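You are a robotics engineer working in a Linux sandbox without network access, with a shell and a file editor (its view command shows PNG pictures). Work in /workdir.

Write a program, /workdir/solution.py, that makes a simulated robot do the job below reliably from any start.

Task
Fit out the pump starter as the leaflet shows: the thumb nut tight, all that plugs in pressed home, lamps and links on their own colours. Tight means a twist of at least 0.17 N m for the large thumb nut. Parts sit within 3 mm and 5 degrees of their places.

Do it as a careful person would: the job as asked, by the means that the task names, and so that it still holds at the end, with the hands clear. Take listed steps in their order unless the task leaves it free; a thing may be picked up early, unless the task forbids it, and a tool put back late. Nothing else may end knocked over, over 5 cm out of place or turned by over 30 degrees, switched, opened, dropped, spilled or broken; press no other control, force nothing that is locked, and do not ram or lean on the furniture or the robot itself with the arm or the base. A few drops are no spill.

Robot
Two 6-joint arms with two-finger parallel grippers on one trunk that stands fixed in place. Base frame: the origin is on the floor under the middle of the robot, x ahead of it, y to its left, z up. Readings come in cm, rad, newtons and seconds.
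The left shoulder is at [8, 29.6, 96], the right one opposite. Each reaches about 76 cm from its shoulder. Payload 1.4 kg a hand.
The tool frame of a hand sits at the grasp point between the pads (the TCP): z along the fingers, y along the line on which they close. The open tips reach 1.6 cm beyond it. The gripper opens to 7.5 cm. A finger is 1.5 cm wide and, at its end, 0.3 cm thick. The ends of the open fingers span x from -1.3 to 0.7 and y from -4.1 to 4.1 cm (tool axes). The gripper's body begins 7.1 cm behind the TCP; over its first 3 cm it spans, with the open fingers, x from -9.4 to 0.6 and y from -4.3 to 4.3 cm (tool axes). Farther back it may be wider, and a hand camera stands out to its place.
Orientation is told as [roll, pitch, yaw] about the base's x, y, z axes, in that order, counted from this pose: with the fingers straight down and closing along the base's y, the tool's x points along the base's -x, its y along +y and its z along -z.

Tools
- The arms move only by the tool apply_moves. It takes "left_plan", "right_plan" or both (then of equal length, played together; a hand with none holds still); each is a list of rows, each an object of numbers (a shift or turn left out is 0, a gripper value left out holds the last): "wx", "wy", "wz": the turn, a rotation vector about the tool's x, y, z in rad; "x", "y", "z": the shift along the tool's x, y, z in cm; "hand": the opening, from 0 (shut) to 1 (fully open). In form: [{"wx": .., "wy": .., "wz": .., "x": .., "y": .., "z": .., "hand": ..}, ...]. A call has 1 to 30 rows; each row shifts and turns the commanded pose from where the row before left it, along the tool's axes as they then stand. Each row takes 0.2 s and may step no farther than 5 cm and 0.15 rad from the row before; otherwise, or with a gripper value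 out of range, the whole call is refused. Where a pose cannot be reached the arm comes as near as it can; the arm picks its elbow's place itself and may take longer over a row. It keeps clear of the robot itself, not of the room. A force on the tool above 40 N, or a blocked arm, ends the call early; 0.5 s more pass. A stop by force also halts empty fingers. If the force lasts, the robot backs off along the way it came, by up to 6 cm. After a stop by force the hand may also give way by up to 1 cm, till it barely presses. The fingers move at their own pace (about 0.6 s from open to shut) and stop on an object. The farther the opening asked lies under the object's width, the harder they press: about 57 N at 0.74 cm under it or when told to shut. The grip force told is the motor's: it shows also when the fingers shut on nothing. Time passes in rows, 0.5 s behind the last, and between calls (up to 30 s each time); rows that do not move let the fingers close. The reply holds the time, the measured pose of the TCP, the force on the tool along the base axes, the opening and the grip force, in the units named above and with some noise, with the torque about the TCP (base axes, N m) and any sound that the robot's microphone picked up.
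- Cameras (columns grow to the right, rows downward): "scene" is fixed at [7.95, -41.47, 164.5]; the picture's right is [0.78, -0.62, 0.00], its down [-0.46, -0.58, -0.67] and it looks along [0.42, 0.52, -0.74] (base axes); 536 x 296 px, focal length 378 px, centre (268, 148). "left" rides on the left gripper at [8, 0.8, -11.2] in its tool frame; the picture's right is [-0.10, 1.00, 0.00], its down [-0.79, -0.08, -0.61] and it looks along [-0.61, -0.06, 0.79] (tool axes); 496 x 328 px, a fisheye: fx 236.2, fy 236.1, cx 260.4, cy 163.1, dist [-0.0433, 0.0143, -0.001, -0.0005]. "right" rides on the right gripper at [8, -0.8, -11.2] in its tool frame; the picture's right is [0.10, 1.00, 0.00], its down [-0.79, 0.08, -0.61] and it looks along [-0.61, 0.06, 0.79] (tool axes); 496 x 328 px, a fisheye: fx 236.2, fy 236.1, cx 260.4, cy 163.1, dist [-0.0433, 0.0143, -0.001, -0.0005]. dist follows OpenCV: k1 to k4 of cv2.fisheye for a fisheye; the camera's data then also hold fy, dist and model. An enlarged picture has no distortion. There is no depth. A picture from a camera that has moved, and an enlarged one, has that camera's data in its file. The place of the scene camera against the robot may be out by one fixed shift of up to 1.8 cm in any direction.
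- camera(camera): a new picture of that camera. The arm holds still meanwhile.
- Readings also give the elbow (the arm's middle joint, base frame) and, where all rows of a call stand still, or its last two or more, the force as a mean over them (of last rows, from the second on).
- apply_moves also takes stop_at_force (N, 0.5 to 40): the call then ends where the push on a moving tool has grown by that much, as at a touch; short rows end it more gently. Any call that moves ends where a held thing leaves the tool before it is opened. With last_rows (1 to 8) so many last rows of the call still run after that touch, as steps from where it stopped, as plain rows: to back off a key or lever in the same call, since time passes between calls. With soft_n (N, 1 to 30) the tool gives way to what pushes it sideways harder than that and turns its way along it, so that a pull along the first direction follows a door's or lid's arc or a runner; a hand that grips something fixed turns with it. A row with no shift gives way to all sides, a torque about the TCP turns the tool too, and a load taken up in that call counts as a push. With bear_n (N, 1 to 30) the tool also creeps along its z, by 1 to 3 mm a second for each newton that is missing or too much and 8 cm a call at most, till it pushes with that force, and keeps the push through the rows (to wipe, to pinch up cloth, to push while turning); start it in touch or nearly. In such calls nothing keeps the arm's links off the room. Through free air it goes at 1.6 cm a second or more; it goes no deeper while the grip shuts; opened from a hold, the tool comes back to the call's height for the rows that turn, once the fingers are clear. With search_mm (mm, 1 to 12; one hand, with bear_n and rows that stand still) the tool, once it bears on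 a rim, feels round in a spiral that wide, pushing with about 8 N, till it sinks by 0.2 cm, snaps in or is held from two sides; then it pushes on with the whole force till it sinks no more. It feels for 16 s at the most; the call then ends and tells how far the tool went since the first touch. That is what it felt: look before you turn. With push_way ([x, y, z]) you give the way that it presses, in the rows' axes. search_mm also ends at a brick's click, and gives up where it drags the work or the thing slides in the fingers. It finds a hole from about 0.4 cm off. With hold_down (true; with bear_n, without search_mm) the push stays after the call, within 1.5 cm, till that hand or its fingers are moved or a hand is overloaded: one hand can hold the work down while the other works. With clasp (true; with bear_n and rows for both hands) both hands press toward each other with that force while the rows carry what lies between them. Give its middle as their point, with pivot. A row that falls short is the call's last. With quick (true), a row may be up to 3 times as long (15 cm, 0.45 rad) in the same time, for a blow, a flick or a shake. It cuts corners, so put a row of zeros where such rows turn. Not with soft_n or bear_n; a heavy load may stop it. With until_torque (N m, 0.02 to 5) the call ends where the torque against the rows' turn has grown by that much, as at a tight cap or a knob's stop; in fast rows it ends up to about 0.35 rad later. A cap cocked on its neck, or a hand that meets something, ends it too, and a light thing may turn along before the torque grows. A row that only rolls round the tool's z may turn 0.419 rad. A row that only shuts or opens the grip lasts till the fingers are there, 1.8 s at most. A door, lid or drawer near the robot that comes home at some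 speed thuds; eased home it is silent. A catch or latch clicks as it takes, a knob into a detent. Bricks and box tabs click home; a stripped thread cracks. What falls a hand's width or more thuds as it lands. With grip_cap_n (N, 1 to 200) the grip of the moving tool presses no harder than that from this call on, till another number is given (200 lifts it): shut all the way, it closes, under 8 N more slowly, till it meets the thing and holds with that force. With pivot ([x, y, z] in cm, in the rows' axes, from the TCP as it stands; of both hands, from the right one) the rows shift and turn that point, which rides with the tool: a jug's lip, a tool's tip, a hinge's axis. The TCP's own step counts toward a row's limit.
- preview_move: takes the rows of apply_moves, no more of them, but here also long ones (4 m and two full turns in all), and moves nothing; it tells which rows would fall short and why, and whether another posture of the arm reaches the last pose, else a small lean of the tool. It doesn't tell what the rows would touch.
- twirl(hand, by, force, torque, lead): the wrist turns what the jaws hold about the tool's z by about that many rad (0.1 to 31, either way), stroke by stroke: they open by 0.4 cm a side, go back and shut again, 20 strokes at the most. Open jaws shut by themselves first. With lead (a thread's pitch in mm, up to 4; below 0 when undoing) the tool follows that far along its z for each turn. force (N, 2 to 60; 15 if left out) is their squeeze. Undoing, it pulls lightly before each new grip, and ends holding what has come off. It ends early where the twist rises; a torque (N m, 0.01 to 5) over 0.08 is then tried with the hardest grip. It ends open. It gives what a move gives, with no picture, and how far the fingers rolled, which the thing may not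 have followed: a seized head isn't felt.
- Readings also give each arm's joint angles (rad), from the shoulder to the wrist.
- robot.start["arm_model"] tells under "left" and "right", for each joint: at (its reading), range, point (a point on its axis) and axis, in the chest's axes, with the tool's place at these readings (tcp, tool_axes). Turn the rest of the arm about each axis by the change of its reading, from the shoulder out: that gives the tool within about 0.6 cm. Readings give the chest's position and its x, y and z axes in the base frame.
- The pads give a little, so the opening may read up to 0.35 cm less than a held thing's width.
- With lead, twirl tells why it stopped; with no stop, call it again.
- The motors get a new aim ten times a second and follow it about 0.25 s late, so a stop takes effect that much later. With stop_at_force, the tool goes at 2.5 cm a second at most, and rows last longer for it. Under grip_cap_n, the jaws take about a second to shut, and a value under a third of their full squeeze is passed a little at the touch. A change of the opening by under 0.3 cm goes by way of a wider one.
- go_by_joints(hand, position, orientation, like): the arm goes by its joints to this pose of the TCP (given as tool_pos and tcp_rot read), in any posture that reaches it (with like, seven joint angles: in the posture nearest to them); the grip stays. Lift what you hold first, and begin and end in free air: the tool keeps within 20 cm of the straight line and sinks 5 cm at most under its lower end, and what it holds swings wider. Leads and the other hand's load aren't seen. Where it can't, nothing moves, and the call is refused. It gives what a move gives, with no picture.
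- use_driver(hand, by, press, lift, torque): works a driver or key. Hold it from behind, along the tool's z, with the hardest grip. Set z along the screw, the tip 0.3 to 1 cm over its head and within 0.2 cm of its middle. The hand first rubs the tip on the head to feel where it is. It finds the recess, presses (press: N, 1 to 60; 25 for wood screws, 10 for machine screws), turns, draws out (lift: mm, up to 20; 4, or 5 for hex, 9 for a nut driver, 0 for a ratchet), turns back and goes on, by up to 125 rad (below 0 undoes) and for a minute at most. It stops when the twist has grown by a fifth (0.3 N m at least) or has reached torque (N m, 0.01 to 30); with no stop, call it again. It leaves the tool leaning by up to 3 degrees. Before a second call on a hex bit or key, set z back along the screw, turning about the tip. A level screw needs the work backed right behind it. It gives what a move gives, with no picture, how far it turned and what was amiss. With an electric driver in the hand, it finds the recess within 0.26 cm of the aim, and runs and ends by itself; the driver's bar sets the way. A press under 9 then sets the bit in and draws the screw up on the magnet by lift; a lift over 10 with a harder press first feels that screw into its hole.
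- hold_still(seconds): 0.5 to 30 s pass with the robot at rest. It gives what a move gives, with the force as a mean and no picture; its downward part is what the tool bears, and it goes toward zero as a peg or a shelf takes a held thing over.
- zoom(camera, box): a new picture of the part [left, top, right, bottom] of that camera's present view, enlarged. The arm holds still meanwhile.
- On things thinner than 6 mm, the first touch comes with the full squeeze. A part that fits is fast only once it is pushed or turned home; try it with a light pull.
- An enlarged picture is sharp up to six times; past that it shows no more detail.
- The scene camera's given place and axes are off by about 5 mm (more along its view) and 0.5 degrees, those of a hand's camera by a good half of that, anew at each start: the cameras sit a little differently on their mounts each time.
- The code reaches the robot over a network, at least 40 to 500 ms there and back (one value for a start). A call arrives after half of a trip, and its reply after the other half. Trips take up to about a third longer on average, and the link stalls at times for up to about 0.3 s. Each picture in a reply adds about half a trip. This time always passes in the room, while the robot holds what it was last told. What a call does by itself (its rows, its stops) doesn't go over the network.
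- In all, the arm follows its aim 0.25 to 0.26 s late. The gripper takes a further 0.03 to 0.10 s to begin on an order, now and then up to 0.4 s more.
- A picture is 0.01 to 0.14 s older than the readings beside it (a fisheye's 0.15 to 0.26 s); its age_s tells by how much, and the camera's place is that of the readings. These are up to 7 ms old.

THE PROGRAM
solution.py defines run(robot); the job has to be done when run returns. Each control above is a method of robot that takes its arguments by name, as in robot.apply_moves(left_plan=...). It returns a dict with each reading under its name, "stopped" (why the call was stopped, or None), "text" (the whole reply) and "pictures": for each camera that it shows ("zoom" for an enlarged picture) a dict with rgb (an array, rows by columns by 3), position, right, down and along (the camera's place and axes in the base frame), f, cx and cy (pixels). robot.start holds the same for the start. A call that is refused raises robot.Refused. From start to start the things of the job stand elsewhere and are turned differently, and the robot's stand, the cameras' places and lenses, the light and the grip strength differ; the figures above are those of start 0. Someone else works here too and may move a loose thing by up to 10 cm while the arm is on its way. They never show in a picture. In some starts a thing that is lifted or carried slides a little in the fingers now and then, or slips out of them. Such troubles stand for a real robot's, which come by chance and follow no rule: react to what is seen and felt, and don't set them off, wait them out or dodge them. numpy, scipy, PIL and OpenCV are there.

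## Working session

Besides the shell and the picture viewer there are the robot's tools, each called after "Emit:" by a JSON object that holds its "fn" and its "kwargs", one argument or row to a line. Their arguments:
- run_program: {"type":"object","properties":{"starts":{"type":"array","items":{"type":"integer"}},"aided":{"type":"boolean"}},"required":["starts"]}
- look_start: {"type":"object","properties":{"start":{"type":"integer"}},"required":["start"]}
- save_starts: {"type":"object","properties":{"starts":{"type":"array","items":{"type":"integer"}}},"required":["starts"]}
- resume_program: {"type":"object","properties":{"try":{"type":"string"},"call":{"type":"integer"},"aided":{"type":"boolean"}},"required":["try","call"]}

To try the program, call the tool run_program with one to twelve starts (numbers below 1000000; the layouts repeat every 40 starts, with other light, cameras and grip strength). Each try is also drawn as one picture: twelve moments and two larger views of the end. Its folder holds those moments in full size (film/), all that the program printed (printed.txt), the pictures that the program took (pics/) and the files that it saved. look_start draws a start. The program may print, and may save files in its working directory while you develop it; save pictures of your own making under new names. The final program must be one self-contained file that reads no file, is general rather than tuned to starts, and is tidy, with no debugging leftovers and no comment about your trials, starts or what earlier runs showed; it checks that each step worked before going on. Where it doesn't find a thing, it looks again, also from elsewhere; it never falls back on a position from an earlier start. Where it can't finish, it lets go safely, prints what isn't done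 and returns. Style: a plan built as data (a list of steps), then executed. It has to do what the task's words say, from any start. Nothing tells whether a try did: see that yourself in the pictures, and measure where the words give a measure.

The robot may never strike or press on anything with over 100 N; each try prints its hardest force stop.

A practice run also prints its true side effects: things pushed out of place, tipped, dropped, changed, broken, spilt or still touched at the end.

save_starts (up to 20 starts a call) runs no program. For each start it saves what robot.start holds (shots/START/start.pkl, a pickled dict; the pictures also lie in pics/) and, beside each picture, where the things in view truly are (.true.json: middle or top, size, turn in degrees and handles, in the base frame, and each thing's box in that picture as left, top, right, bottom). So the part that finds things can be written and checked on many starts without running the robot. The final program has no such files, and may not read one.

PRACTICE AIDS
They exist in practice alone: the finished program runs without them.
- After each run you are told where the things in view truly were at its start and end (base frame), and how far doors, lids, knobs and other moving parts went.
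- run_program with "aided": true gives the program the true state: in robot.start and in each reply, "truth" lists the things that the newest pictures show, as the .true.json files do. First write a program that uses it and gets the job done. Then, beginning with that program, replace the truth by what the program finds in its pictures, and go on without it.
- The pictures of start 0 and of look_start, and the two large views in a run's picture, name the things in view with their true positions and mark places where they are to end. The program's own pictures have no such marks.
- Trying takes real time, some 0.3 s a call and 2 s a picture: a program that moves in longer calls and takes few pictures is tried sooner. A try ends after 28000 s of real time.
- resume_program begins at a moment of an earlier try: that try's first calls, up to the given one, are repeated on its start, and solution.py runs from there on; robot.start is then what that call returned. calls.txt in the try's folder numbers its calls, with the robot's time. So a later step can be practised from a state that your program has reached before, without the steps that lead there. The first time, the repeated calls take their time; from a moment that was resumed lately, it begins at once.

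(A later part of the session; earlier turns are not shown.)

```bash
cd /workdir; cat src/d_vision.py src/e_arm.py
```

```text
# ---------------------------------------------------------------- pictures and model fitting

def colour_features(rgb):
    logs = np.log(np.asarray(rgb, np.float32) + 10)
    return np.stack([logs[..., 0] - logs[..., 1], logs[..., 2] - logs[..., 1], logs.mean(-1)], -1)


def colour_table():
    """For each of 64^3 colours, the probability of each material."""
    levels = np.arange(64) * 4 + 1.5
    features = colour_features(np.stack(np.meshgrid(levels, levels, levels, indexing="ij"), -1).reshape(-1, 3))
    table = np.full((len(features), len(MATERIALS)), 1e-5, np.float32)
    for material, shades in SHADES.items():
        for share, *numbers in shades:
            whiten = np.zeros((3, 3), np.float32)
            whiten[np.triu_indices(3)] = numbers[3:]
            distance = (((features - np.float32(numbers[:3])) @ whiten) ** 2).sum(1)
            table[:, material] += share * whiten.diagonal().prod() * (1 + distance / 8) ** -5.5
    return table / table.sum(1, keepdims=True)


class Picture:
    """An undistorted picture, with blurred copies of its colours and of its material maps."""
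    table = None

    def __init__(self, data, gain=1.0):
        if Picture.table is None:
            Picture.table = colour_table()
        self.rgb, self.f = data["rgb"], data["f"]
        self.centre = np.array([data["cx"], data["cy"]]) - 0.5
        self.size = np.array(self.rgb.shape[1::-1])
        self.smooth = cv2.GaussianBlur(self.rgb.astype(np.float32), (0, 0), 0.8)
        self.set_gain(gain)

    def set_gain(self, gain):
        level = np.clip(self.smooth * gain / 4, 0, 63).astype(np.int32)
        self.index = level[..., 0] * 4096 + level[..., 1] * 64 + level[..., 2]
        self.maps = {}

    def material(self, colour, blur=0.0):
        if (colour, blur) not in self.maps:
            self.maps[colour, blur] = (cv2.GaussianBlur(self.material(colour), (0, 0), blur) if blur else
                                       Picture.table[:, LOOK_ALIKE.get(colour, [colour])].sum(1)[self.index])
        return self.maps[colour, blur]

    def pixels(self, points):
        return self.f * points[..., :2] / np.maximum(points[..., 2:], 0.1) + self.centre

    def shows(self, pixels, border=2):
        return ((pixels > border) & (pixels < self.size - 1 - border)).all(-1)


def sample(image, pixels):
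    return cv2.remap(image, np.ascontiguousarray(pixels, np.float32), None, cv2.INTER_LINEAR, borderMode=cv2.BORDER_REPLICATE)


Edges = namedtuple("Edges", "points outward colours")


def spread(starts, ends, spacing):
    """Evenly spaced places along a chain of segments: the segment and the fraction of each."""
    lengths = norm(ends - starts, axis=1)
    total = np.r_[0, np.cumsum(lengths)]
    count = max(int(total[-1] / spacing), 6)
    places = (np.arange(count) + 0.5) * total[-1] / count
    index = np.searchsorted(total, places) - 1
    return index, (places - total[index]) / lengths[index]


def edge_points(piece, eye, pairs, fractions):
    """Points on the edges of a solid or a mark, and the way that leads outward across the line of sight."""
    starts, ends = piece.points[pairs[:, 0]], piece.points[pairs[:, 1]]
    points = starts + fractions[:, None] * (ends - starts)
    outward = unit(np.cross(ends - starts, points - eye))
    outward *= np.sign((outward * (points - piece.points.mean(0))).sum(1) + 1e-9)[:, None]
    return points + getattr(piece, "bevel", 0.0) * outward, outward


def body_edges(body, eye, spacing, around=(), in_view=None):
    """Samples of the body's edges that show from the eye, `spacing` rad apart, all in the body's frame."""
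    found = [np.zeros((0, 8))]
    for piece in list(body.solids) + list(body.marks):
        solid, middle = isinstance(piece, Solid), piece.points.mean(0)
        if solid:
            pairs = piece.outline(eye) if piece.outlined else []
        else:
            index = np.arange(len(piece.points))
            pairs = np.stack([index, np.roll(index, -1)], 1) if unit(eye - middle) @ piece.facing > 0.15 else []
        if len(pairs):
            index, fractions = spread(*piece.points[pairs.T], spacing * norm(middle - eye))
            labels = [-1 if piece.colour is None else piece.colour, id(piece) if solid else 0]
            found.append(np.c_[np.hstack(edge_points(piece, eye, pairs[index], fractions)),
                               np.tile(labels, (len(index), 1))])
    rows = np.concatenate(found)
    if in_view is not None:
        rows = rows[in_view(rows[:, :3])]
    points, outward, colours, owners = rows[:, :3], rows[:, 3:6], rows[:, 6].astype(int), rows[:, 7].astype(np.int64)
    own = [(body, np.eye(4))]
    distance, rays = norm(points - eye, axis=1), unit(points - eye)
    keep = first_hits(own, eye, rays, -0.03, owners)[0] > distance - 0.12
    keep &= first_hits(around, eye, rays, 0.06)[0] > distance - 0.6
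    behind = first_hits(own + list(around), eye, unit(points + 0.08 * outward - eye), 0.0, owners)[1]
    keep &= (behind != colours) | (colours < 0) | (owners == 0)
    return Edges(points[keep], outward[keep], colours[keep])


def visible_edges(picture, body, cam_body, others, spacing=7.0):
    def in_view(points):
        seen = carry(cam_body, points)
        return picture.shows(picture.pixels(seen), 4) & (seen[:, 2] > 2)

    body_cam = inv(cam_body)
    around = [(other, body_cam @ frame) for other, frame in others]
    return body_edges(body, body_cam[:3, 3], spacing / picture.f, around, in_view)


def project_edges(picture, edges, cam_body):
    points = carry(cam_body, edges.points)
    pixels = picture.pixels(points)
    outward = edges.outward @ cam_body[:3, :3].T
    return points, pixels, unit(outward[:, :2])


def find_edges(picture, pixels, normals, colours, stride, reach=6):
    """Looks across each predicted edge; returns the distance to the real one in pixels, and a weight."""
    steps = np.arange(-reach - 2, reach + 3) * stride
    lines = pixels[:, None] + steps[None, :, None] * normals[:, None]
    inside = np.full(lines.shape[:2], 0.5, np.float32)
    for colour in np.unique(colours[colours >= 0]):
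        inside[colours == colour] = sample(picture.material(colour, 0.5 * stride), lines[colours == colour])
    inside[~picture.shows(lines, 0)] = np.nan
    drop = np.nan_to_num(np.clip(inside[:, :-4] - inside[:, 4:], 0, 1))
    if stride > 1.5:
        strength = np.nan_to_num(np.clip(inside[:, 1:-3] - inside[:, 3:-1], 0, 1))
        score = strength
    else:
        sideways = normals[:, None, ::-1] * [1.5, -1.5]
        shade = np.sqrt(sum(sample(picture.smooth, lines + k * sideways) for k in (-1, 0, 1)) / 3 + 10)
        strength = norm(shade[:, 3:-1] - shade[:, 1:-3], axis=2)
        score = strength / (strength + 0.6) * np.where(colours[:, None] < 0, 0.7, 0.25 + 0.75 * drop)
    peaks = (strength[:, 1:-1] >= strength[:, :-2]) & (strength[:, 1:-1] > strength[:, 2:])
    rating = score[:, 1:-1] * peaks * np.exp(-0.5 * (np.arange(1 - reach, reach) / (0.6 * reach)) ** 2)
    best, rows = rating.argmax(1) + 1, np.arange(len(pixels))
    before, here, after = (strength[rows, best + k] for k in (-1, 0, 1))
    fine = np.clip(0.5 * (before - after) / np.minimum(before - 2 * here + after, -1e-6), -0.5, 0.5)
    return (best - reach + fine) * stride, score[rows, best] * peaks[rows, best - 1]


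def pixel_slopes(picture, edges, cam_body):
    """How a small nudge of the body, in its own frame, moves each edge along its normal in the picture."""
    points, _, normals = project_edges(picture, edges, cam_body)
    slope = np.c_[normals, -(normals * points[:, :2]).sum(1) / points[:, 2]] * picture.f / points[:, 2:]
    slope = slope @ cam_body[:3, :3]
    return np.c_[slope, np.cross(edges.points, slope)]


def colour_along(picture, pixels, colours, blur=0.0):
    """The probability of each sample's own material; the last axis of pixels but one runs over the samples."""
    result = np.ones(pixels.shape[:-1], np.float32)
    for colour in np.unique(colours[colours >= 0]):
        result[:, colours == colour] = sample(picture.material(colour, blur), pixels[:, colours == colour])
    return result


Fit = namedtuple("Fit", "pose quality count doubt")
COARSE, FINE = (8, 4, 2, 1, 1), (3, 1, 1)


def fit_pose(pictures, body, guess, doubt, others=(), strides=COARSE):
    """Refines the body's pose in the camera frame; `doubt` is the guess's covariance in the body's frame."""
    current, prior = guess, inv(doubt)
    for stride in strides:
        found = []
        for picture in pictures:
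            edges = visible_edges(picture, body, current, others)
            if len(edges.points):
                _, pixels, normals = project_edges(picture, edges, current)
                found.append((pixel_slopes(picture, edges, current),
                              *find_edges(picture, pixels, normals, edges.colours, stride),
                              colour_along(picture, (pixels - 3 * normals)[None], edges.colours)[0]))
        if not found:
            return Fit(guess, 0.0, 0, doubt)
        slopes, misses, weights, tints = map(np.concatenate, zip(*found))
        step, strayed = np.zeros(6), six_of(inv(guess) @ current)
        for scale in np.array([3, 2, 1.4, 1, 0.8, 0.8]) * stride:
            trust = weights / (1 + ((misses - slopes @ step) / scale) ** 2) ** 2 / (1.5 * stride) ** 2
            information = slopes.T @ (slopes * trust[:, None]) + prior
            step = np.linalg.solve(information, slopes.T @ (trust * misses) - prior @ strayed)
        current = current @ nudge(step)
    agree = (np.abs(misses - slopes @ step) < 1.8) & (weights > 0.1) & (tints > 0.1)
    return Fit(current, agree.mean(), int(agree.sum()), inv(information))


def covered(picture, scene, margin):
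    """A map of the pixels that the bodies, given in the camera frame, take up."""
    grid = np.stack(np.meshgrid(*(np.arange(1.5, size, 4) for size in picture.size)), -1)
    rays = unit(np.dstack([(grid - picture.centre) / picture.f, np.ones(grid.shape[:2])]))
    hit = np.isfinite(first_hits(scene, np.zeros(3), rays.reshape(-1, 3), margin)[0])
    return cv2.resize(hit.reshape(grid.shape[:2]).astype(np.float32), tuple(picture.size.tolist()))


def radius_of(body):
    return max(norm(solid.points[:, :2], axis=1).max() for solid in body.solids)


def polar_places(near, far, step):
    """Frames spread over a ring about the origin, each with its x pointing outward."""
    ranges = np.arange(near, far, step)
    turns = [np.arange(-math.pi, math.pi, step / r) for r in ranges]
    ranges, turns = np.repeat(ranges, [len(t) for t in turns]), np.concatenate(turns)
    frames = np.tile(np.eye(4), (len(turns), 1, 1))
    frames[:, :3, :3] = turn(turns[:, None] * UP)
    frames[:, :3, 3] = ranges[:, None] * frames[:, :3, 0]
    return frames


def search_plane(picture, camera, body, rests, level, hidden, count=4):
    """The poses on a level plane at which the body's coloured outline best matches the picture, with their scores."""
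    def pixels_of(frames, points):
        seen = (inv(camera)[:3] @ frames).astype(np.float32).reshape(-1, 4) @ np.float32(np.c_[points, np.ones(len(points))].T)
        x, y, z = seen.reshape(len(frames), 3, -1).transpose(1, 0, 2)
        scale = picture.f / np.maximum(z, 0.1)
        return np.dstack([x * scale + float(picture.centre[0]), y * scale + float(picture.centre[1])])

    radius = radius_of(body)
    step, inset = 0.35 + radius / 20, 0.3 + radius / 35
    clear = cv2.copyMakeBorder(1 - hidden[1:-1, 1:-1], 1, 1, 1, 1, cv2.BORDER_CONSTANT, value=0)
    tinted = sum(picture.material(colour) for colour in {s.colour for s in body.solids if s.colour >= 0})
    tinted = cv2.dilate(tinted * clear, np.ones((5, 5))) * clear
    floor = np.maximum(picture.material(TABLE, 1.0), hidden)
    middle = carry(rests[0], np.mean([solid.centre for solid in body.solids], 0))
    found = []
    for near, far in ((1, 14), (14, 25), (25, 40), (40, 60), (60, 80)):
        frames = upright(*camera[:2, 3], level) @ polar_places(near, far, step)
        frames = frames[tinted[tuple(np.clip(pixels_of(frames, [middle * UP])[:, 0], 0, picture.size - 1).astype(int).T[::-1])] > 0.4]
        eye = np.array([-(near + far) / 2, 0, camera[2, 3] - level])
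        blur = round(0.4 * step * picture.f / norm(eye), 1)
        for rest in rests if len(frames) else ():
            edges = body_edges(body, carry(inv(rest), eye), (0.25 + radius / 6) / norm(eye))
            chosen = np.flatnonzero(edges.colours >= 0)
            points, outward, shades = (field[chosen[::len(chosen) // 60 + 1]] for field in edges)
            points, outward = carry(rest, points), outward @ rest[:3, :3].T
            inner, outer = pixels_of(frames, points - inset * outward), pixels_of(frames, points + inset * outward)
            contrast = colour_along(picture, inner, shades, blur)
            contrast -= colour_along(picture, outer, shades, blur) * sample(clear, outer)
            lowest = np.argsort(points[:, 2] + 0.3 * points[:, 0])[:len(points) // 4 + 1]
            apron = sample(floor, pixels_of(frames, points[lowest] + (inset + 0.6) * outward[lowest]))
            scores = (contrast * sample(clear, inner)).mean(1) + 0.3 * apron.mean(1)
            found += [(scores[k], frames[k] @ rest) for k in np.argsort(-scores)[:25]]
    best = []
    for score, frame in sorted(found, key=lambda item: -item[0])[:300]:
        changes = (difference(frame, other) for _, other in best)
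        if len(best) < count and all(norm(c[:3]) > 1.5 or len(rests) > 1 and norm(c[3:]) > 0.5 for c in changes):
            best.append((score, frame))
    return best


# ---------------------------------------------------------------- the arms

def read_pose(reply, side):
    return pose(Rotation.from_euler("xyz", reply[side + "_tcp_rot"]).as_matrix() @ FINGERS_DOWN,
                reply[side + "_tool_pos"])


def camera_pose(data):
    return pose(square_axes([data["right"], data["down"], data["along"]]), data["position"])


class Arm:
    """The joints of one arm in closed form: a swivel, three parallel hinges, a wrist hinge and a roll."""
    STIFFNESS = np.array([8000, 8000, 8000, 1000, 1000, 1000])

    def __init__(self, start, side):
        model = start["arm_model"][side]
        chest = pose(square_axes(start["chest axes"]), start["chest position"])
        joints = [k for k, (low, high) in enumerate(model["range"]) if high > low]
        self.ranges = np.array(model["range"])[joints]
        points = carry(chest, model["point"])[joints]
        axes = unit(np.array(model["axis"])[joints] @ chest[:3, :3].T)
        tool = chest @ pose(square_axes(model["tool_axes"]), model["tcp"])
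        wrist = points[5] + axes[5] * ((points[4] - points[5]) @ axes[5])
        self.wrist = carry(inv(tool), wrist)
        self.base = np.r_[points[0, :2], points[1, 2]]
        self.lengths = norm(np.diff([self.base, *points[1:4], wrist], axis=0), axis=1)
        angles, own_axes = self.chain(tool[None])[:2]
        self.reference, self.signs = angles[0], np.sign(dot(own_axes[0], axes))
        self.readings = np.array(model["at"])[joints]

    def chain(self, tools):
        """For a stack of tool poses: the joints' angles, axes and points, and the reach left over."""
        offset, upper, lower, link = self.lengths
        across, along = tools[:, :3, 0], tools[:, :3, 2]
        wrist = tools[:, :3, :3] @ self.wrist + tools[:, :3, 3]
        out = unit((wrist - self.base) * [1, 1, 0])
        normal = np.cross(UP, out)
        last = unit(along - dot(along, normal)[:, None] * normal)
        shoulder, hinge, hinge_axis = self.base + offset * out, wrist - link * last, np.cross(normal, last)
        span = norm(hinge - shoulder, axis=1)
        rise = np.arctan2((hinge - shoulder)[:, 2], dot(hinge - shoulder, out))
        bends = [np.arccos(np.clip((a * a + span ** 2 - b * b) / (2 * a * span), -1, 1))
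                 for a, b in ((upper, lower), (lower, upper))]
        elbow = shoulder + upper * (np.cos(rise + bends[0])[:, None] * out + np.sin(rise + bends[0])[:, None] * UP)
        angles = [np.arctan2(out[:, 1], out[:, 0]), -rise - bends[0], bends[0] + bends[1],
                  rise - bends[1] - np.arctan2(last[:, 2], dot(last, out)),
                  np.arctan2(-dot(along, normal), dot(along, last)),
                  np.arctan2(dot(np.cross(hinge_axis, across), along), dot(hinge_axis, across))]
        axes = [UP + 0 * out, normal, normal, normal, hinge_axis, along]
        points = [self.base + 0 * out, shoulder, elbow, hinge, wrist, wrist]
        return np.stack(angles, 1), np.stack(axes, 1), np.stack(points, 1), upper + lower - span

    def slack(self, tools):
        """How much reach (cm) and how much turn of the most strained joint (rad) each pose leaves."""
        angles, _, _, reach = self.chain(tools)
        readings = self.readings + self.signs * wrap(angles - self.reference)
        return reach, np.minimum(readings - self.ranges[:, 0], self.ranges[:, 1] - readings).min(1)

    def jacobians(self, tools):
        angles, axes, points, _ = self.chain(tools)
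        return np.concatenate([np.cross(axes, tools[:, None, :3, 3] - points), axes], 2).transpose(0, 2, 1), angles

    def bent(self, tool, changes):
        """The tool's pose once each joint has turned on by so much."""
        _, axes, points, _ = self.chain(tool[None])
        for rotation, point in zip(turn(axes[0] * changes[:, None])[::-1], points[0, ::-1]):
            tool = pose(rotation, point - rotation @ point) @ tool
        return tool

    def give(self, tool, point, force, torque=(0, 0, 0)):
        """How far each soft joint must be aimed ahead to push with a force (N) at a point, and a torque (N cm)."""
        wrench = np.r_[force, np.cross(point - tool[:3, 3], force) + torque]
        return self.jacobians(tool[None])[0][0].T @ wrench / self.STIFFNESS


class PoseErrors:
    """Learns from sightings where the tool truly is for each reading: a Gaussian process over the joints."""
    SMOOTH = np.diag([0.13] * 3 + [0.003] * 3) ** 2
    RECENT = np.diag([0.05] * 3 + [0.002] * 3) ** 2
    NOISE = np.diag([0.01] * 3 + [0.0005] * 3) ** 2

    def __init__(self, arm):
        self.arm, self.sightings = arm, []
        self.pivot = arm.base * [1, 0, 1] + 30 * AHEAD

    def features(self, tools):
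        jacobians, angles = self.arm.jacobians(tools)
        rigid = np.zeros((len(tools), 6, 12))
        rigid[:, :3, :3] = 0.15 * tools[:, :3, :3]
        rigid[:, 3:, 3:6] = 0.003 * tools[:, :3, :3]
        rigid[:, :3, 6:9] = np.eye(3)
        rigid[:, :3, 9:] = np.cross(np.eye(3), tools[:, None, :3, 3] - self.pivot).transpose(0, 2, 1)
        rigid[:, 3:, 9:] = np.eye(3)
        rigid[:, :, 9:] *= [0.003, 0.003, 0.05]
        shapes = [0.021 + 0 * angles, 0.0033 * np.sin(angles), 0.0033 * np.cos(angles)]
        return np.concatenate([rigid] + [jacobians * shape[:, None] for shape in shapes], 2), angles

    def likeness(self, angles):
        return np.exp(-((angles[:, None] - self.angles) ** 2).sum(2))

    def learn(self, read, true, doubt):
        """Takes in one sighting; `doubt` is the covariance of the true pose in its own frame."""
        lever = adjoint(pose(true[:3, :3]))
        error, doubt = difference(read, true), lever @ doubt @ lever.T + self.NOISE
        if self.sightings and self.sightings[-1][0] is read:
            _, earlier, earlier_doubt = self.sightings.pop()
            gain = earlier_doubt @ inv(earlier_doubt + doubt)
            error, doubt = earlier + gain @ (error - earlier), gain @ doubt
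        self.sightings.append((read, error, doubt))
        reads, errors, doubts = map(np.array, zip(*self.sightings))
        features, self.angles = self.features(reads)
        features, order = features.reshape(6 * len(reads), -1), np.arange(len(reads))
        recency = 0.6 ** np.abs(order[:, None] - order)
        kernel = features @ features.T + np.kron(self.likeness(self.angles), self.SMOOTH) + np.kron(recency, self.RECENT)
        for k, noise in enumerate(doubts):
            kernel[6 * k:6 * k + 6, 6 * k:6 * k + 6] += noise
        weights = np.linalg.solve(kernel, errors.ravel())
        self.linear = features.T @ weights
        self.local = weights.reshape(-1, 6) @ self.SMOOTH
        self.latest = recency[-1] @ weights.reshape(-1, 6) @ self.RECENT

    def errors(self, reads):
        if not self.sightings:
            return np.zeros((len(reads), 6))
        features, angles = self.features(reads)
        return features @ self.linear + self.likeness(angles) @ self.local + self.latest

    def true(self, read):
        return offset_by(read, self.errors(read[None])[0])

    def reads(self, tools, rounds=3):
        """The readings at which the tool truly has each of these poses."""
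        reads = tools
        for _ in range(rounds):
            reads = offset_by(tools, -self.errors(reads))
        return reads
```

```bash
cd /workdir; cat src/f_hand.py src/g_bench.py
```

```text
# ---------------------------------------------------------------- one hand: moves and pictures

FULL_OPENING = 7.5
STEADY_REACH = 3.0
ROW_KEYS = ("x", "y", "z", "wx", "wy", "wz")


def row_of(six):
    return dict(zip(ROW_KEYS, map(float, six)))


class Hand:
    """Moves one tool by true poses, and takes pictures with its camera."""

    def __init__(self, robot, side):
        self.robot, self.side = robot, side
        self.arm = Arm(robot.start, side)
        self.errors = PoseErrors(self.arm)
        self.lens = robot.start["pictures"][side]
        self.note(robot.start)
        self.mount = self.told_mount = inv(self.read) @ camera_pose(self.lens)
        self.aim, self.gain = self.read, np.ones(3)
        self.parked = self.still = False

    def note(self, reply):
        self.reply = reply
        self.read, self.width = read_pose(reply, self.side), reply[self.side + "_width"]

    @property
    def pose(self):
        return self.errors.true(self.read)

    @property
    def camera(self):
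        return self.pose @ self.mount

    @property
    def force(self):
        return np.array(self.reply.get(self.side + "_mean force", self.reply[self.side + "_force"]))

    def reading_for(self, target):
        return self.errors.reads(target[None])[0]

    def play(self, rows, **options):
        """Plays rows, 30 to a call; returns why it was stopped, if it was."""
        self.parked = self.still = False
        if self.arm.slack(self.read[None])[0][0] < STEADY_REACH:
            rows = rows + [{}] * 3
        for first in range(0, len(rows), 30):
            self.note(self.robot.apply_moves(**{self.side + "_plan": rows[first:first + 30]}, **options))
            if self.reply["stopped"]:
                self.aim = self.read
                return self.reply["stopped"]
            for row in rows[first:first + 30]:
                self.aim = self.aim @ nudge([row.get(key, 0.0) for key in ROW_KEYS])
        return None

    def aim_at(self, aims, **options):
        aims = [step for pair in zip([self.aim, *aims], aims) for step in between(*pair, 4.0, 0.14)]
        return self.play([row_of(six_of(inv(pair[0]) @ pair[1])) for pair in zip([self.aim, *aims], aims)], **options)

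    def shift(self, six, step=1.0, **options):
        """Moves the aim by a shift and a rotation vector, both along the room's axes."""
        return self.aim_at(between(self.aim, offset_by(self.aim, six), step, 0.12), **options)

    def move(self, target, step=1.0, **options):
        return self.shift(difference(self.read, self.reading_for(target)), step, **options)

    def follow(self, route):
        """Passes through the poses, resting a moment at each so as not to cut the corners."""
        tools = [tool for pair in zip([self.pose, *route], route) for tool in between(*pair, 2.5, 0.12) + [pair[1]]]
        lead = difference(self.read, self.aim)
        return self.aim_at(offset_by(self.errors.reads(np.array(tools)), np.linspace(lead, 0 * lead, len(tools))))

    def settle(self, target, sideways=0.05, height=0.12, angle=0.6 * DEG, tries=12):
        """Creeps up on the target against the joints' friction; tells whether it got within the bounds."""
        goal, start, asked = self.reading_for(target), self.read, np.zeros(6)
        for _ in range(tries):
            error = difference(self.read, goal)
            if norm(error[:2]) < sideways and abs(error[2]) < height and norm(error[3:]) < angle:
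                return True
            if norm((asked - difference(start, self.read))[:3]) > 2.0:
                break
            step = error * (0.5 + 0.4 * min(1.0, norm(error[:3])))
            asked += step
            if self.shift(step):
                break
        return False

    def shoulder_way(self):
        """Where the tool goes for each cm that the shoulder alone lowers it."""
        way = self.arm.jacobians(self.read[None])[0][0, :3, 1]
        return way / -way[2]

    def swing(self, rise, step):
        """Rises or sinks by the shoulder alone, the other joints staying stuck, till it is there or is held up."""
        goal = self.read[2, 3] + rise
        for _ in range(8):
            if (goal - self.read[2, 3]) * rise <= 0:
                break
            self.aim_at([self.arm.bent(self.aim, np.array([0, -math.copysign(step, rise), 0, 0, 0, 0]))])

    def bear(self, base, point, force, torque=(0, 0, 0)):
        """Aims so far beyond `base`, an aim that exerts nothing, that the tool pushes with this force."""
        aim = self.arm.bent(base, self.arm.give(self.read, point, force, torque))
        return self.aim_at(between(self.aim, aim, 1.2, 0.05))

    def rest(self):
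        """Waits till the arm has stopped swinging."""
        for _ in range(0 if self.still else 5):
            before = self.read
            self.note(self.robot.hold_still(seconds=0.5))
            self.still = norm(difference(before, self.read)[:3]) < 0.08
            if self.still:
                break

    def open_to(self, width):
        self.play([{"hand": float(np.clip(width / FULL_OPENING, 0, 1))}])

    def look(self, point, half):
        """An enlarged picture about a point of the camera frame, `half` pixels of the lens to each side."""
        lens, sideways = self.lens, max(norm(point[:2]), 1e-6)
        angle = math.atan2(sideways, point[2])
        bent = angle * (1 + sum(k * angle ** (2 * n + 2) for n, k in enumerate(lens["dist"])))
        middle = np.array([lens["cx"], lens["cy"]]) + lens["f"] * bent * np.asarray(point[:2]) / sideways
        middle = np.clip(middle, half, np.array(lens["rgb"].shape[1::-1]) - half)
        box = [int(value) for value in np.r_[middle - half, middle + half]]
        self.rest()
        return Picture(self.robot.zoom(camera=self.side, box=box)["pictures"]["zoom"], self.gain)

    def look_at(self, place, radius):
        """A picture that takes in a ball of this radius about a place in the room."""
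        point = carry(inv(self.camera), place)
        return self.look(point, np.clip(self.lens["f"] * math.atan2(radius, norm(point)), 45, 160))

    def gripper_view(self):
        """The gripper's bodies with their poses in the camera frame."""
        return [(fingers_at(self.width), inv(self.mount)), (PALM, inv(self.mount))]

    def find_mount(self):
        """Measures from the fingertips how the camera really sits on the gripper."""
        doubt = doubt_about(self.mount, 0.3, 0.3 * DEG)
        for width, half in ((FULL_OPENING, 85), (3.0, 48)):
            self.open_to(width)
            picture = self.look(carry(inv(self.mount), (0, 0, 0.3)), half)
            fit = fit_pose([picture], fingers_at(self.width), inv(self.mount), doubt, strides=(8, 6, 4, 2, 1, 1))
            LOG("mount", self.side, round(fit.quality, 2), fit.count, six_of(inv(self.told_mount) @ inv(fit.pose)))  # DEV
            if fit.quality > 0.45:
                self.mount, doubt = inv(fit.pose), 4 * fit.doubt + doubt_about(np.eye(4), 0.02, 0.03 * DEG)
        self.open_to(FULL_OPENING)


# ---------------------------------------------------------------- what is where

CELL = 0.2
GRID_ORIGIN = np.array([5.0, -60.0])
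GRID_SHAPE = (500, 600)
GOOD_FIT = 0.5
LOOKOUTS = [("left", 34, 20, 0), ("right", 34, -10, 0), ("left", 38, 26, 15), ("right", 40, -16, -5),
            ("left", 40, 12, -12), ("right", 38, -4, 15), ("left", 30, 16, 0), ("right", 30, -14, -15)]


def cells_of(points):
    cells = ((points[..., :2] - GRID_ORIGIN) / CELL + 0.5).astype(np.int32)
    return np.clip(cells[..., 0], 0, GRID_SHAPE[0] - 1), np.clip(cells[..., 1], 0, GRID_SHAPE[1] - 1)


def disc(radius):
    size = 2 * round(radius / CELL) + 1
    return cv2.getStructuringElement(cv2.MORPH_ELLIPSE, (size, size))


def levelled(frame, like):
    """The frame set down the way that `like` rests, keeping its own place and heading."""
    change = frame[:3, :3] @ like[:3, :3].T
    heading = math.atan2(change[1, 0] - change[0, 1], change[0, 0] + change[1, 1])
    return pose(turn([0, 0, heading]) @ like[:3, :3], np.r_[frame[:2, 3], like[2, 3]])


class Bench:
    """The things on the table as last seen, and the ways of seeing them."""

    def __init__(self, robot):
        self.things = make_kit()
        self.board = self.things["board"]
        self.hands = {side: Hand(robot, side) for side in ("left", "right")}
        self.table_votes = np.zeros(GRID_SHAPE, np.float32)

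    @property
    def level(self):
        return self.board.local[2, 3]

    def riders(self, thing):
        return [other for other in self.things.values() if other.holder is thing]

    def assembly(self, thing):
        return joined(thing.body, *(moved(rider.body, rider.local) for rider in self.riders(thing)))

    def known(self, *without):
        return [thing for thing in self.things.values() if thing not in without and thing.pose is not None]

    def surroundings(self, hand, *without):
        """Whatever else the hand's camera may see, with poses in the camera frame."""
        cam_room = inv(hand.camera)
        return [(thing.body, cam_room @ thing.pose) for thing in self.known(*without)] + hand.gripper_view()

    def fit(self, hand, pictures, thing, guess, shift, angle, strides=COARSE):
        """Fits a thing, with all that is on it, near a pose in the room; the doubts count along the room's axes."""
        doubt = doubt_about(pose(guess[:3, :3].T), shift, angle)
        return fit_pose(pictures, self.assembly(thing), inv(hand.camera) @ guess, doubt,
                        self.surroundings(hand, thing, *self.riders(thing)), strides)

    def accept(self, hand, thing, fit, like, expected=False):
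        """Places a thing that rests like the given pose, and learns from it where the hand truly is."""
        seen = levelled(hand.camera @ fit.pose, like)
        change = difference(seen, like)
        expected = expected and norm(change[:2]) < 2.5 and abs(change[5]) < 6 * DEG
        shift, yaw = (5.0, 1.0) if not expected else (0.0, 0.0) if thing is self.board else (0.5, 3 * DEG)
        doubt = 4 * fit.doubt + doubt_about(pose(seen[:3, :3].T), [shift, shift, 0.03], [0.1 * DEG, 0.1 * DEG, yaw])
        lever = adjoint(hand.mount @ fit.pose)
        hand.errors.learn(hand.read, (like if expected else seen) @ inv(hand.mount @ fit.pose), lever @ doubt @ lever.T)
        if shift:
            thing.local = levelled(hand.camera @ fit.pose, like)

    def track(self, hand, picture, thing, shift=0.6, angle=2 * DEG):
        """Measures a thing that stands about where it was; tells whether it is there."""
        for strides in (COARSE, (16, 12, 8) + COARSE):
            fit = self.fit(hand, [picture], thing, thing.local, [shift, shift, 0.6 * shift], [angle, angle, 2 * angle], strides)
            LOG("track", hand.side, thing.name, round(fit.quality, 2), fit.count, difference(thing.local, hand.camera @ fit.pose))  # DEV
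            SHOW([picture], self.assembly(thing), fit, self.surroundings(hand, thing, *self.riders(thing)), thing.name)  # DEV
            if fit.quality > GOOD_FIT and fit.count > 12:
                self.accept(hand, thing, fit, thing.local, True)
                return True
            shift *= 2
        return False

    def prominence(self, hand, picture, thing):
        """How many samples of a thing's edges should show in the picture; none if most of it is out of sight."""
        body, frame = self.assembly(thing), inv(hand.camera) @ thing.pose
        count = len(visible_edges(picture, body, frame, self.surroundings(hand, thing, *self.riders(thing))).points)
        whole = len(body_edges(body, inv(frame)[:3, 3], 7.0 / picture.f).points)
        return count if count > 20 and count > min(0.6 * whole, 0.15 * whole + 90) else 0

    def review(self, hand, picture):
        """Measures again all that should show in the picture, and looks for what is not where it was."""
        placed = [thing for thing in self.things.values() if thing.holder is None and thing.local is not None]
        for count, thing in sorted(((self.prominence(hand, picture, t), t) for t in placed), key=lambda item: -item[0]):
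            if count and not self.track(hand, picture, thing) and thing is not self.board:
                thing.local = None
        for thing in self.missing():
            self.search(hand, picture, thing)

    def missing(self):
        return [thing for thing in self.things.values() if thing.holder is None and thing.local is None]

    def search(self, hand, picture, thing):
        """Looks for a thing anywhere on the table in one picture; tells whether it was found."""
        body = self.assembly(thing)
        hidden = covered(picture, self.surroundings(hand, thing, *self.riders(thing)), 0.15)
        rests = yaws(1 if getattr(thing, "is_round", False) else int(18 + 3.5 * radius_of(body)))
        unsure = not hand.errors.sightings
        levels = [self.level] if self.board.local is not None else hand.arm.base[2] - np.arange(13, 32, 6)
        guesses = sorted((guess for level in levels
                          for guess in search_plane(picture, hand.camera, body, rests, level, hidden)),
                         key=lambda guess: -guess[0])[:4]
        shift, angle = (2.5, 5 * DEG) if unsure else ([1, 1, 0.3], np.array([0.7, 0.7, 8]) * DEG)
        fits = [(self.fit(hand, [picture], thing, guess, shift, angle, (4, 3, 2, 2, 1, 1)), score, guess)
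                for score, guess in guesses if score > 0.5]
        LOG("search", hand.side, thing.name, [(round(float(s), 2), round(float(f.quality), 2), f.count, g[:3, 3].round(1).tolist()) for f, s, g in fits])  # DEV
        fits = [entry for entry in fits if entry[0].quality > GOOD_FIT and entry[0].count > 8]
        if not fits:
            return False
        fit, _, guess = max(fits, key=lambda entry: entry[0].quality + entry[1])
        if thing.name == "strap rest" and guess[0, 0] < 0:
            fit, guess = fit._replace(pose=fit.pose @ yaws(2)[1]), guess @ yaws(2)[1]
        SHOW([picture], body, fit, self.surroundings(hand, thing, *self.riders(thing)), thing.name)  # DEV
        if self.board.local is None:
            seen = hand.pose @ hand.mount @ fit.pose
            tilt = turn_vector(levelled(seen, guess)[:3, :3] @ seen[:3, :3].T)
            seen = offset_by(hand.pose, np.r_[0, 0, 0, tilt]) @ hand.mount @ fit.pose
            guess = raised(guess, seen[2, 3] - guess[2, 3])
            thing.local = levelled(seen, guess)
        if thing is self.board and unsure:
            lever = adjoint(hand.mount @ fit.pose)
            hand.errors.learn(hand.read, thing.local @ inv(hand.mount @ fit.pose), 4 * lever @ fit.doubt @ lever.T)
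        else:
            self.accept(hand, thing, fit, guess)
        return True

    def balance(self, hand, picture):
        """Sets the hand's colour gains by the table, which fills most of the upper part of a lookout's picture."""
        rgb = picture.smooth[:picture.size[1] // 2:3, ::3].reshape(-1, 3)
        features = colour_features(rgb) * [1, 1, 0.25]
        middle = np.median(features, 0)
        for _ in range(4):
            near = norm(features - middle, axis=1) < 0.08
            middle = np.median(features[near], 0) if near.any() else middle
        hand.gain = TABLE_RGB / np.median(rgb[near] if near.any() else rgb, 0)
        picture.set_gain(hand.gain)

    def map_table(self, hand, picture):
        grid = np.stack(np.meshgrid(*map(np.arange, GRID_SHAPE), indexing="ij"), -1) * CELL + GRID_ORIGIN
        pixels = picture.pixels(carry(inv(hand.camera), np.dstack([grid, np.full(GRID_SHAPE, self.level)])))
        self.table_votes = np.maximum(self.table_votes, sample(picture.material(TABLE, 2.0), pixels) * picture.shows(pixels))

    def table_area(self):
        """The cells inside the outline of all that was seen as table top."""
        bare = cv2.morphologyEx((self.table_votes > 0.5).astype(np.uint8), cv2.MORPH_OPEN, disc(1.0))
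        outline = max(cv2.findContours(bare, cv2.RETR_EXTERNAL, cv2.CHAIN_APPROX_SIMPLE)[0], key=cv2.contourArea)
        return cv2.fillConvexPoly(np.zeros_like(bare), cv2.convexHull(outline), 1)

    def take_stock(self, hand):
        """From a lookout: measures the board and whatever else is in view."""
        picture = hand.look(np.array([0, -0.18, 1.0]), 120)
        if not hand.errors.sightings:
            self.balance(hand, picture)
            if not self.search(hand, picture, self.board):
                return
        self.review(hand, picture)
        self.map_table(hand, picture)
```

```bash
cd /workdir; cat src/h_plan.py
```

```text
# ---------------------------------------------------------------- room to move, and ways to hold a part

def skin(body, spacing):
    """Points all over the body's solids, about `spacing` apart."""
    found = []
    for solid in body.solids:
        for corners in solid.points[ConvexHull(solid.points).simplices]:
            count = math.ceil(norm(corners - np.roll(corners, 1, 0), axis=1).max() / spacing * 2)
            low, high = np.triu_indices(count + 1)
            found.append(np.c_[low, high - low, count - high] / count @ corners)
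    points = np.concatenate(found)
    return points[np.unique((points / spacing).round(), axis=0, return_index=True)[1]]


def gripper_probes():
    """Points on the gripper: x, y, z, 1, the share of the opening by which they move, and a margin."""
    fingers = fingers_at(0)
    fingers = np.r_[np.concatenate([solid.points for solid in fingers.solids]), skin(fingers, 0.8)]
    bulk = skin(joined(PALM, CAMERA_STALK), 1.9)
    return np.r_[np.c_[fingers, np.ones(len(fingers)), np.sign(fingers[:, 1]) / 2, np.clip(-0.1 * fingers[:, 2], 0, 1)],
                 np.c_[bulk, np.tile([1, 0, 0.8], (len(bulk), 1))]]


PROBES = gripper_probes()
LINE_OF_SIGHT = np.linspace([8, 0, -11.2, 1, 0, 0], [2.2, 0, 0.2, 1, 0, 0], 14)


def probe_places(tools, widths, probes=PROBES):
    frames = np.concatenate([tools[:, :3], tools[:, :3, 1:2] * np.reshape(widths, (-1, 1, 1))], 2)
    return (np.float32(frames).reshape(-1, 5) @ np.float32(probes[:, :5]).T).reshape(len(tools), 3, -1).transpose(0, 2, 1)


class Terrain:
    """The height of whatever stands on the table, grown sideways by several radii."""
    RADII = (0.0, 0.2, 0.4, 0.8, 1.2, 2.0)

    def __init__(self, ground, things):
        heights = ground.copy()
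        for thing in things:
            for solid in thing.body.solids:
                points = carry(thing.pose, solid.points)
                flat = (points[:, None, :2] + ring_of(0, 0, solid.bevel, 8)).reshape(-1, 2)
                outline = cv2.convexHull(((flat - GRID_ORIGIN)[:, ::-1] * 16 / CELL).astype(np.int32))
                patch = cv2.fillConvexPoly(np.zeros(GRID_SHAPE, np.uint8), outline, 1, shift=4)
                heights[patch > 0] = np.maximum(heights[patch > 0], points[:, 2].max() + solid.bevel)
        self.layers = np.dstack([cv2.dilate(heights, disc(radius)) for radius in self.RADII])

    def clearance(self, tools, widths, probes=PROBES):
        """For each tool pose, how far the probes stay from everything; below zero where they cut in."""
        gaps = []
        for first in range(0, len(tools), 500):
            points = probe_places(tools[first:first + 500], np.broadcast_to(widths, len(tools))[first:first + 500], probes)
            above = points[..., 2:] - self.layers[cells_of(points)]
            aside = np.hypot(np.maximum(above[..., 1:], 0), np.float32(self.RADII[1:]) - CELL / 2)
            aside[above[..., 1:] >= above[..., :-1]] = np.inf
            gaps.append((np.minimum(above[..., 0], aside.min(-1)) - probes[:, 5]).min(1))
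        return np.concatenate(gaps)


Grasps = namedtuple("Grasps", "tools widths costs")


def grasps_of(part):
    """All tool poses in the part's frame at which only the pads touch it."""
    found = []
    for pinch in part.pinches:
        for axis in [pinch.axis] if part.is_round else [pinch.axis, -pinch.axis]:
            down = unit(axis * axis[2] - UP)
            for angle in np.arange(-180, 180, 5) * DEG:
                rotation = np.c_[np.cross(axis, down), axis, down] @ turn([0, angle, 0])
                found += [(pose(rotation, pinch.centre - rotation[:, 2] * (FINGER_END - depth)), pinch.width,
                           pinch.cost + 0.6 * (max(pinch.depths) - depth)) for depth in pinch.depths]
    tools, widths, costs = map(np.array, zip(*found))
    free = np.ones(len(tools), bool)
    for sink in (0, 0.12):
        points = probe_places(raised(tools, -sink), widths + 0.1 + sink)
        free &= (np.min([solid.gap(points) for solid in part.body.solids], 0) > 0.3 * PROBES[:, 5] - 0.03).all(1)
    return Grasps(tools[free], widths[free], costs[free])


def resting_poses(part):
    """The ways in which the part can lie on a level plane, its middle above the origin."""
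    points = np.concatenate([(solid.points[:, None] + solid.bevel * np.r_[np.eye(3), -np.eye(3)]).reshape(-1, 3)
                             for solid in part.body.solids])
    sizes = [ConvexHull(solid.points).volume for solid in part.body.solids]
    middle = np.average([solid.centre for solid in part.body.solids], 0, sizes)
    planes, found = ConvexHull(points).equations, []
    for plane in planes:
        normal, height = plane[:3], -(plane[:3] @ middle + plane[3])
        stands = (planes[:, :3] @ (middle + height * normal) + planes[:, 3]).max() < 1e-3
        same = (abs(normal[2] - other[2]) < 0.2 if part.is_round else normal @ other > 0.9 for other, _ in found)
        if stands and not any(same):
            rotation = Rotation.align_vectors([-UP], [normal])[0].as_matrix()
            found.append((normal, pose(rotation, height * UP - rotation @ middle)))
    return [frame for _, frame in found]


def strain(hand, tools):
    """How awkward each true tool pose is for the arm; inf beyond its reach."""
    reach, spare = hand.arm.slack(hand.errors.reads(tools, 2))
    cost = 6 * np.exp(-np.maximum(reach, 0) / 1.3) + 2 * np.exp(-8 * np.maximum(spare, 0))
    return np.where((reach > 0.5) & (spare > 0.06), cost, np.inf)


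def stance_costs(hand, terrain, tools, widths, lift):
    """The cost of working at each tool pose, coming down from `lift` above it."""
    tilts = np.arccos(np.clip(-tools[:, 2, 2], -1, 1))
    costs = np.where(tilts < 75 * DEG, (tilts / (60 * DEG)) ** 2, np.inf)
    for height in (0, lift):
        alive = np.isfinite(costs)
        if alive.any():
            costs[alive] += strain(hand, raised(tools[alive], height)) / 2
    alive = np.isfinite(costs)
    if alive.any():
        gaps = terrain.clearance(tools[alive], np.broadcast_to(widths, len(tools))[alive])
        costs[alive] += np.where(gaps > 0.05, 4 * np.maximum(0.8 - gaps, 0) ** 2, np.inf)
        costs[alive] += np.clip(0.3 - 0.5 * terrain.clearance(tools[alive], 0, LINE_OF_SIGHT), 0, 1)
    return costs


def best_stances(hand, terrain, frame, spins, grasps, lift, wanted=True):
    """For each wanted grasp of a part at this pose: the cost of the best stance, and which spin gives it."""
    wanted = np.broadcast_to(wanted, len(grasps.tools))
    tools = np.concatenate([frame @ upright(0, 0, 0, spin.angle) @ grasps.tools[wanted] for spin in spins])
    widths = np.concatenate([grasps.widths[wanted] + 1.0 + spin.wider for spin in spins])
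    costs = np.tile([[spin.cost] for spin in spins], len(wanted)) + np.where(wanted, 0, np.inf)
    costs[:, wanted] += stance_costs(hand, terrain, tools, widths, lift).reshape(len(spins), -1)
    return costs.min(0), costs.argmin(0)


Move = namedtuple("Move", "cost hand stance swivel width opening")
Stop = namedtuple("Stop", "place lift onward")


class Route:
    """Finds the grasps that take a part to its seat, if need be by way of places where it is taken anew."""
    REGRASP = 1.5

    def __init__(self, part, hands, terrain, seat, stopovers):
        self.part, self.hands, self.terrain, self.stopovers = part, hands, terrain, stopovers
        self.grasps = grasps_of(part)
        self.stops = [Stop(seat, part.travel, 0.0)]

    def stances(self, frame, spins, lift, wanted):
        """Costs and spins, with a row for each hand and a column for each grasp."""
        wanted = np.broadcast_to(wanted, (len(self.hands), len(self.grasps.costs)))
        found = [best_stances(hand, self.terrain, frame, spins, self.grasps, lift, row)
                 for hand, row in zip(self.hands, wanted)]
        return [np.array(field) for field in zip(*found)]

    def onward(self, wanted=True):
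        return self.grasps.costs + np.min([self.stances(stop.place, self.part.set_down, stop.lift + 1.5, wanted)[0]
                                           + stop.onward for stop in self.stops], 0)

    def deepen(self):
        """Allows for one more change of grasp."""
        onward = self.onward()
        costs = [(self.stances(place, self.part.take_up, 3.0, np.isfinite(onward))[0] + onward).min()
                 for place in self.stopovers]
        self.stops[1:] = [Stop(place, 0.0, cost + self.REGRASP)
                          for place, cost in zip(self.stopovers, costs) if np.isfinite(cost)]

    def taking(self, changes=3):
        """How to take the part from where it lies."""
        first, spins = self.stances(self.part.pose, self.part.take_up, 3.0, True)
        total = first + self.onward(np.isfinite(first))
        for count in range(1, changes + 1):
            if total.min() < 4 * count or not np.isfinite(first).any():
                break
            self.deepen()
            total = first + self.onward(np.isfinite(first))
        side, best = np.unravel_index(total.argmin(), total.shape)
        spin, width = self.part.take_up[spins[side, best]], self.grasps.widths[best]
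        swivel = upright(0, 0, 0, spin.angle)
        return Move(total.min(), self.hands[side], swivel @ self.grasps.tools[best], swivel, width, width + 1.0 + spin.wider)

    def placing(self, changes=3):
        """Where to put the part as it now sits in the fingers, and with which spin."""
        part, hand = self.part, self.part.holder
        grasp = Grasps(inv(part.local)[None], np.array([hand.width]), np.zeros(1))
        for _ in range(changes + 1):
            found = [best_stances(hand, self.terrain, stop.place, part.set_down, grasp, stop.lift + 1.5)
                     for stop in self.stops]
            total = [cost[0] + stop.onward for (cost, _), stop in zip(found, self.stops)]
            best = int(np.argmin(total))
            LOG("placing", best, total[best], len(total))  # DEV
            if np.isfinite(total[best]):
                return self.stops[best], upright(0, 0, 0, part.set_down[found[best][1][0]].angle)
            self.deepen()
        raise Trouble("there is no place for it as it sits in the fingers")


def find_path(hand, terrain, target, probes):
    """Tool poses to pass through on the way to the target, clear of everything and within reach."""
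    def detour(frame, lift, pull):
        return upright(*(pull * unit(hand.arm.base[:2] - frame[:2, 3])), lift) @ frame

    start, best = hand.pose, (np.inf, None)
    halfway = (start[:3, 3] + target[:3, 3]) / 2 - hand.arm.base
    heading = math.atan2(halfway[1], halfway[0])
    home = upright(*hand.arm.base[:2], 0, heading) @ pose(tool_rotation(0, 25 * DEG), (40, 0, hand.arm.base[2]))
    routes = [[target]]
    for lift, pull in itertools.product((2, 5, 9, 13), (0, 2, 5, 10)):
        highest = max(start[2, 3], target[2, 3])
        for rises in ((lift, lift), (lift - 2 + highest - start[2, 3], lift - 2 + highest - target[2, 3])):
            out, back = detour(start, rises[0], pull), detour(target, rises[1], pull)
            routes += [[out, back, target]] + [[out, home, back, target]] * (pull in (0, 5))
    wanted = np.minimum(terrain.clearance(np.array([start, target]), hand.width, probes) - 0.2, 2.0)
    for route in routes:
        tools = np.array([step for pair in zip([start, *route], route) for step in between(*pair, 1.5, 0.12)])
        way = np.cumsum(norm(np.diff(np.r_[start[None], tools][:, :3, 3], axis=0), axis=1))
        cost = 0.02 * way[-1] + 0.005 * len(tools) + 0.1 * len(route)
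        if cost < best[0]:
            cost += strain(hand, tools).mean() / 2
        if cost < best[0]:
            room = np.minimum(2.0, np.minimum(wanted[0] + 0.25 * way, wanted[1] + 0.25 * (way[-1] - way)))
            cost += 3 * np.maximum(room - terrain.clearance(tools, hand.width, probes), 0).max()
        if cost < best[0]:
            best = cost, route
    if best[1] is None:
        raise Trouble("the arm has no way there")
    LOG("path", hand.side, len(best[1]), round(best[0], 2))  # DEV
    return best[1]
```

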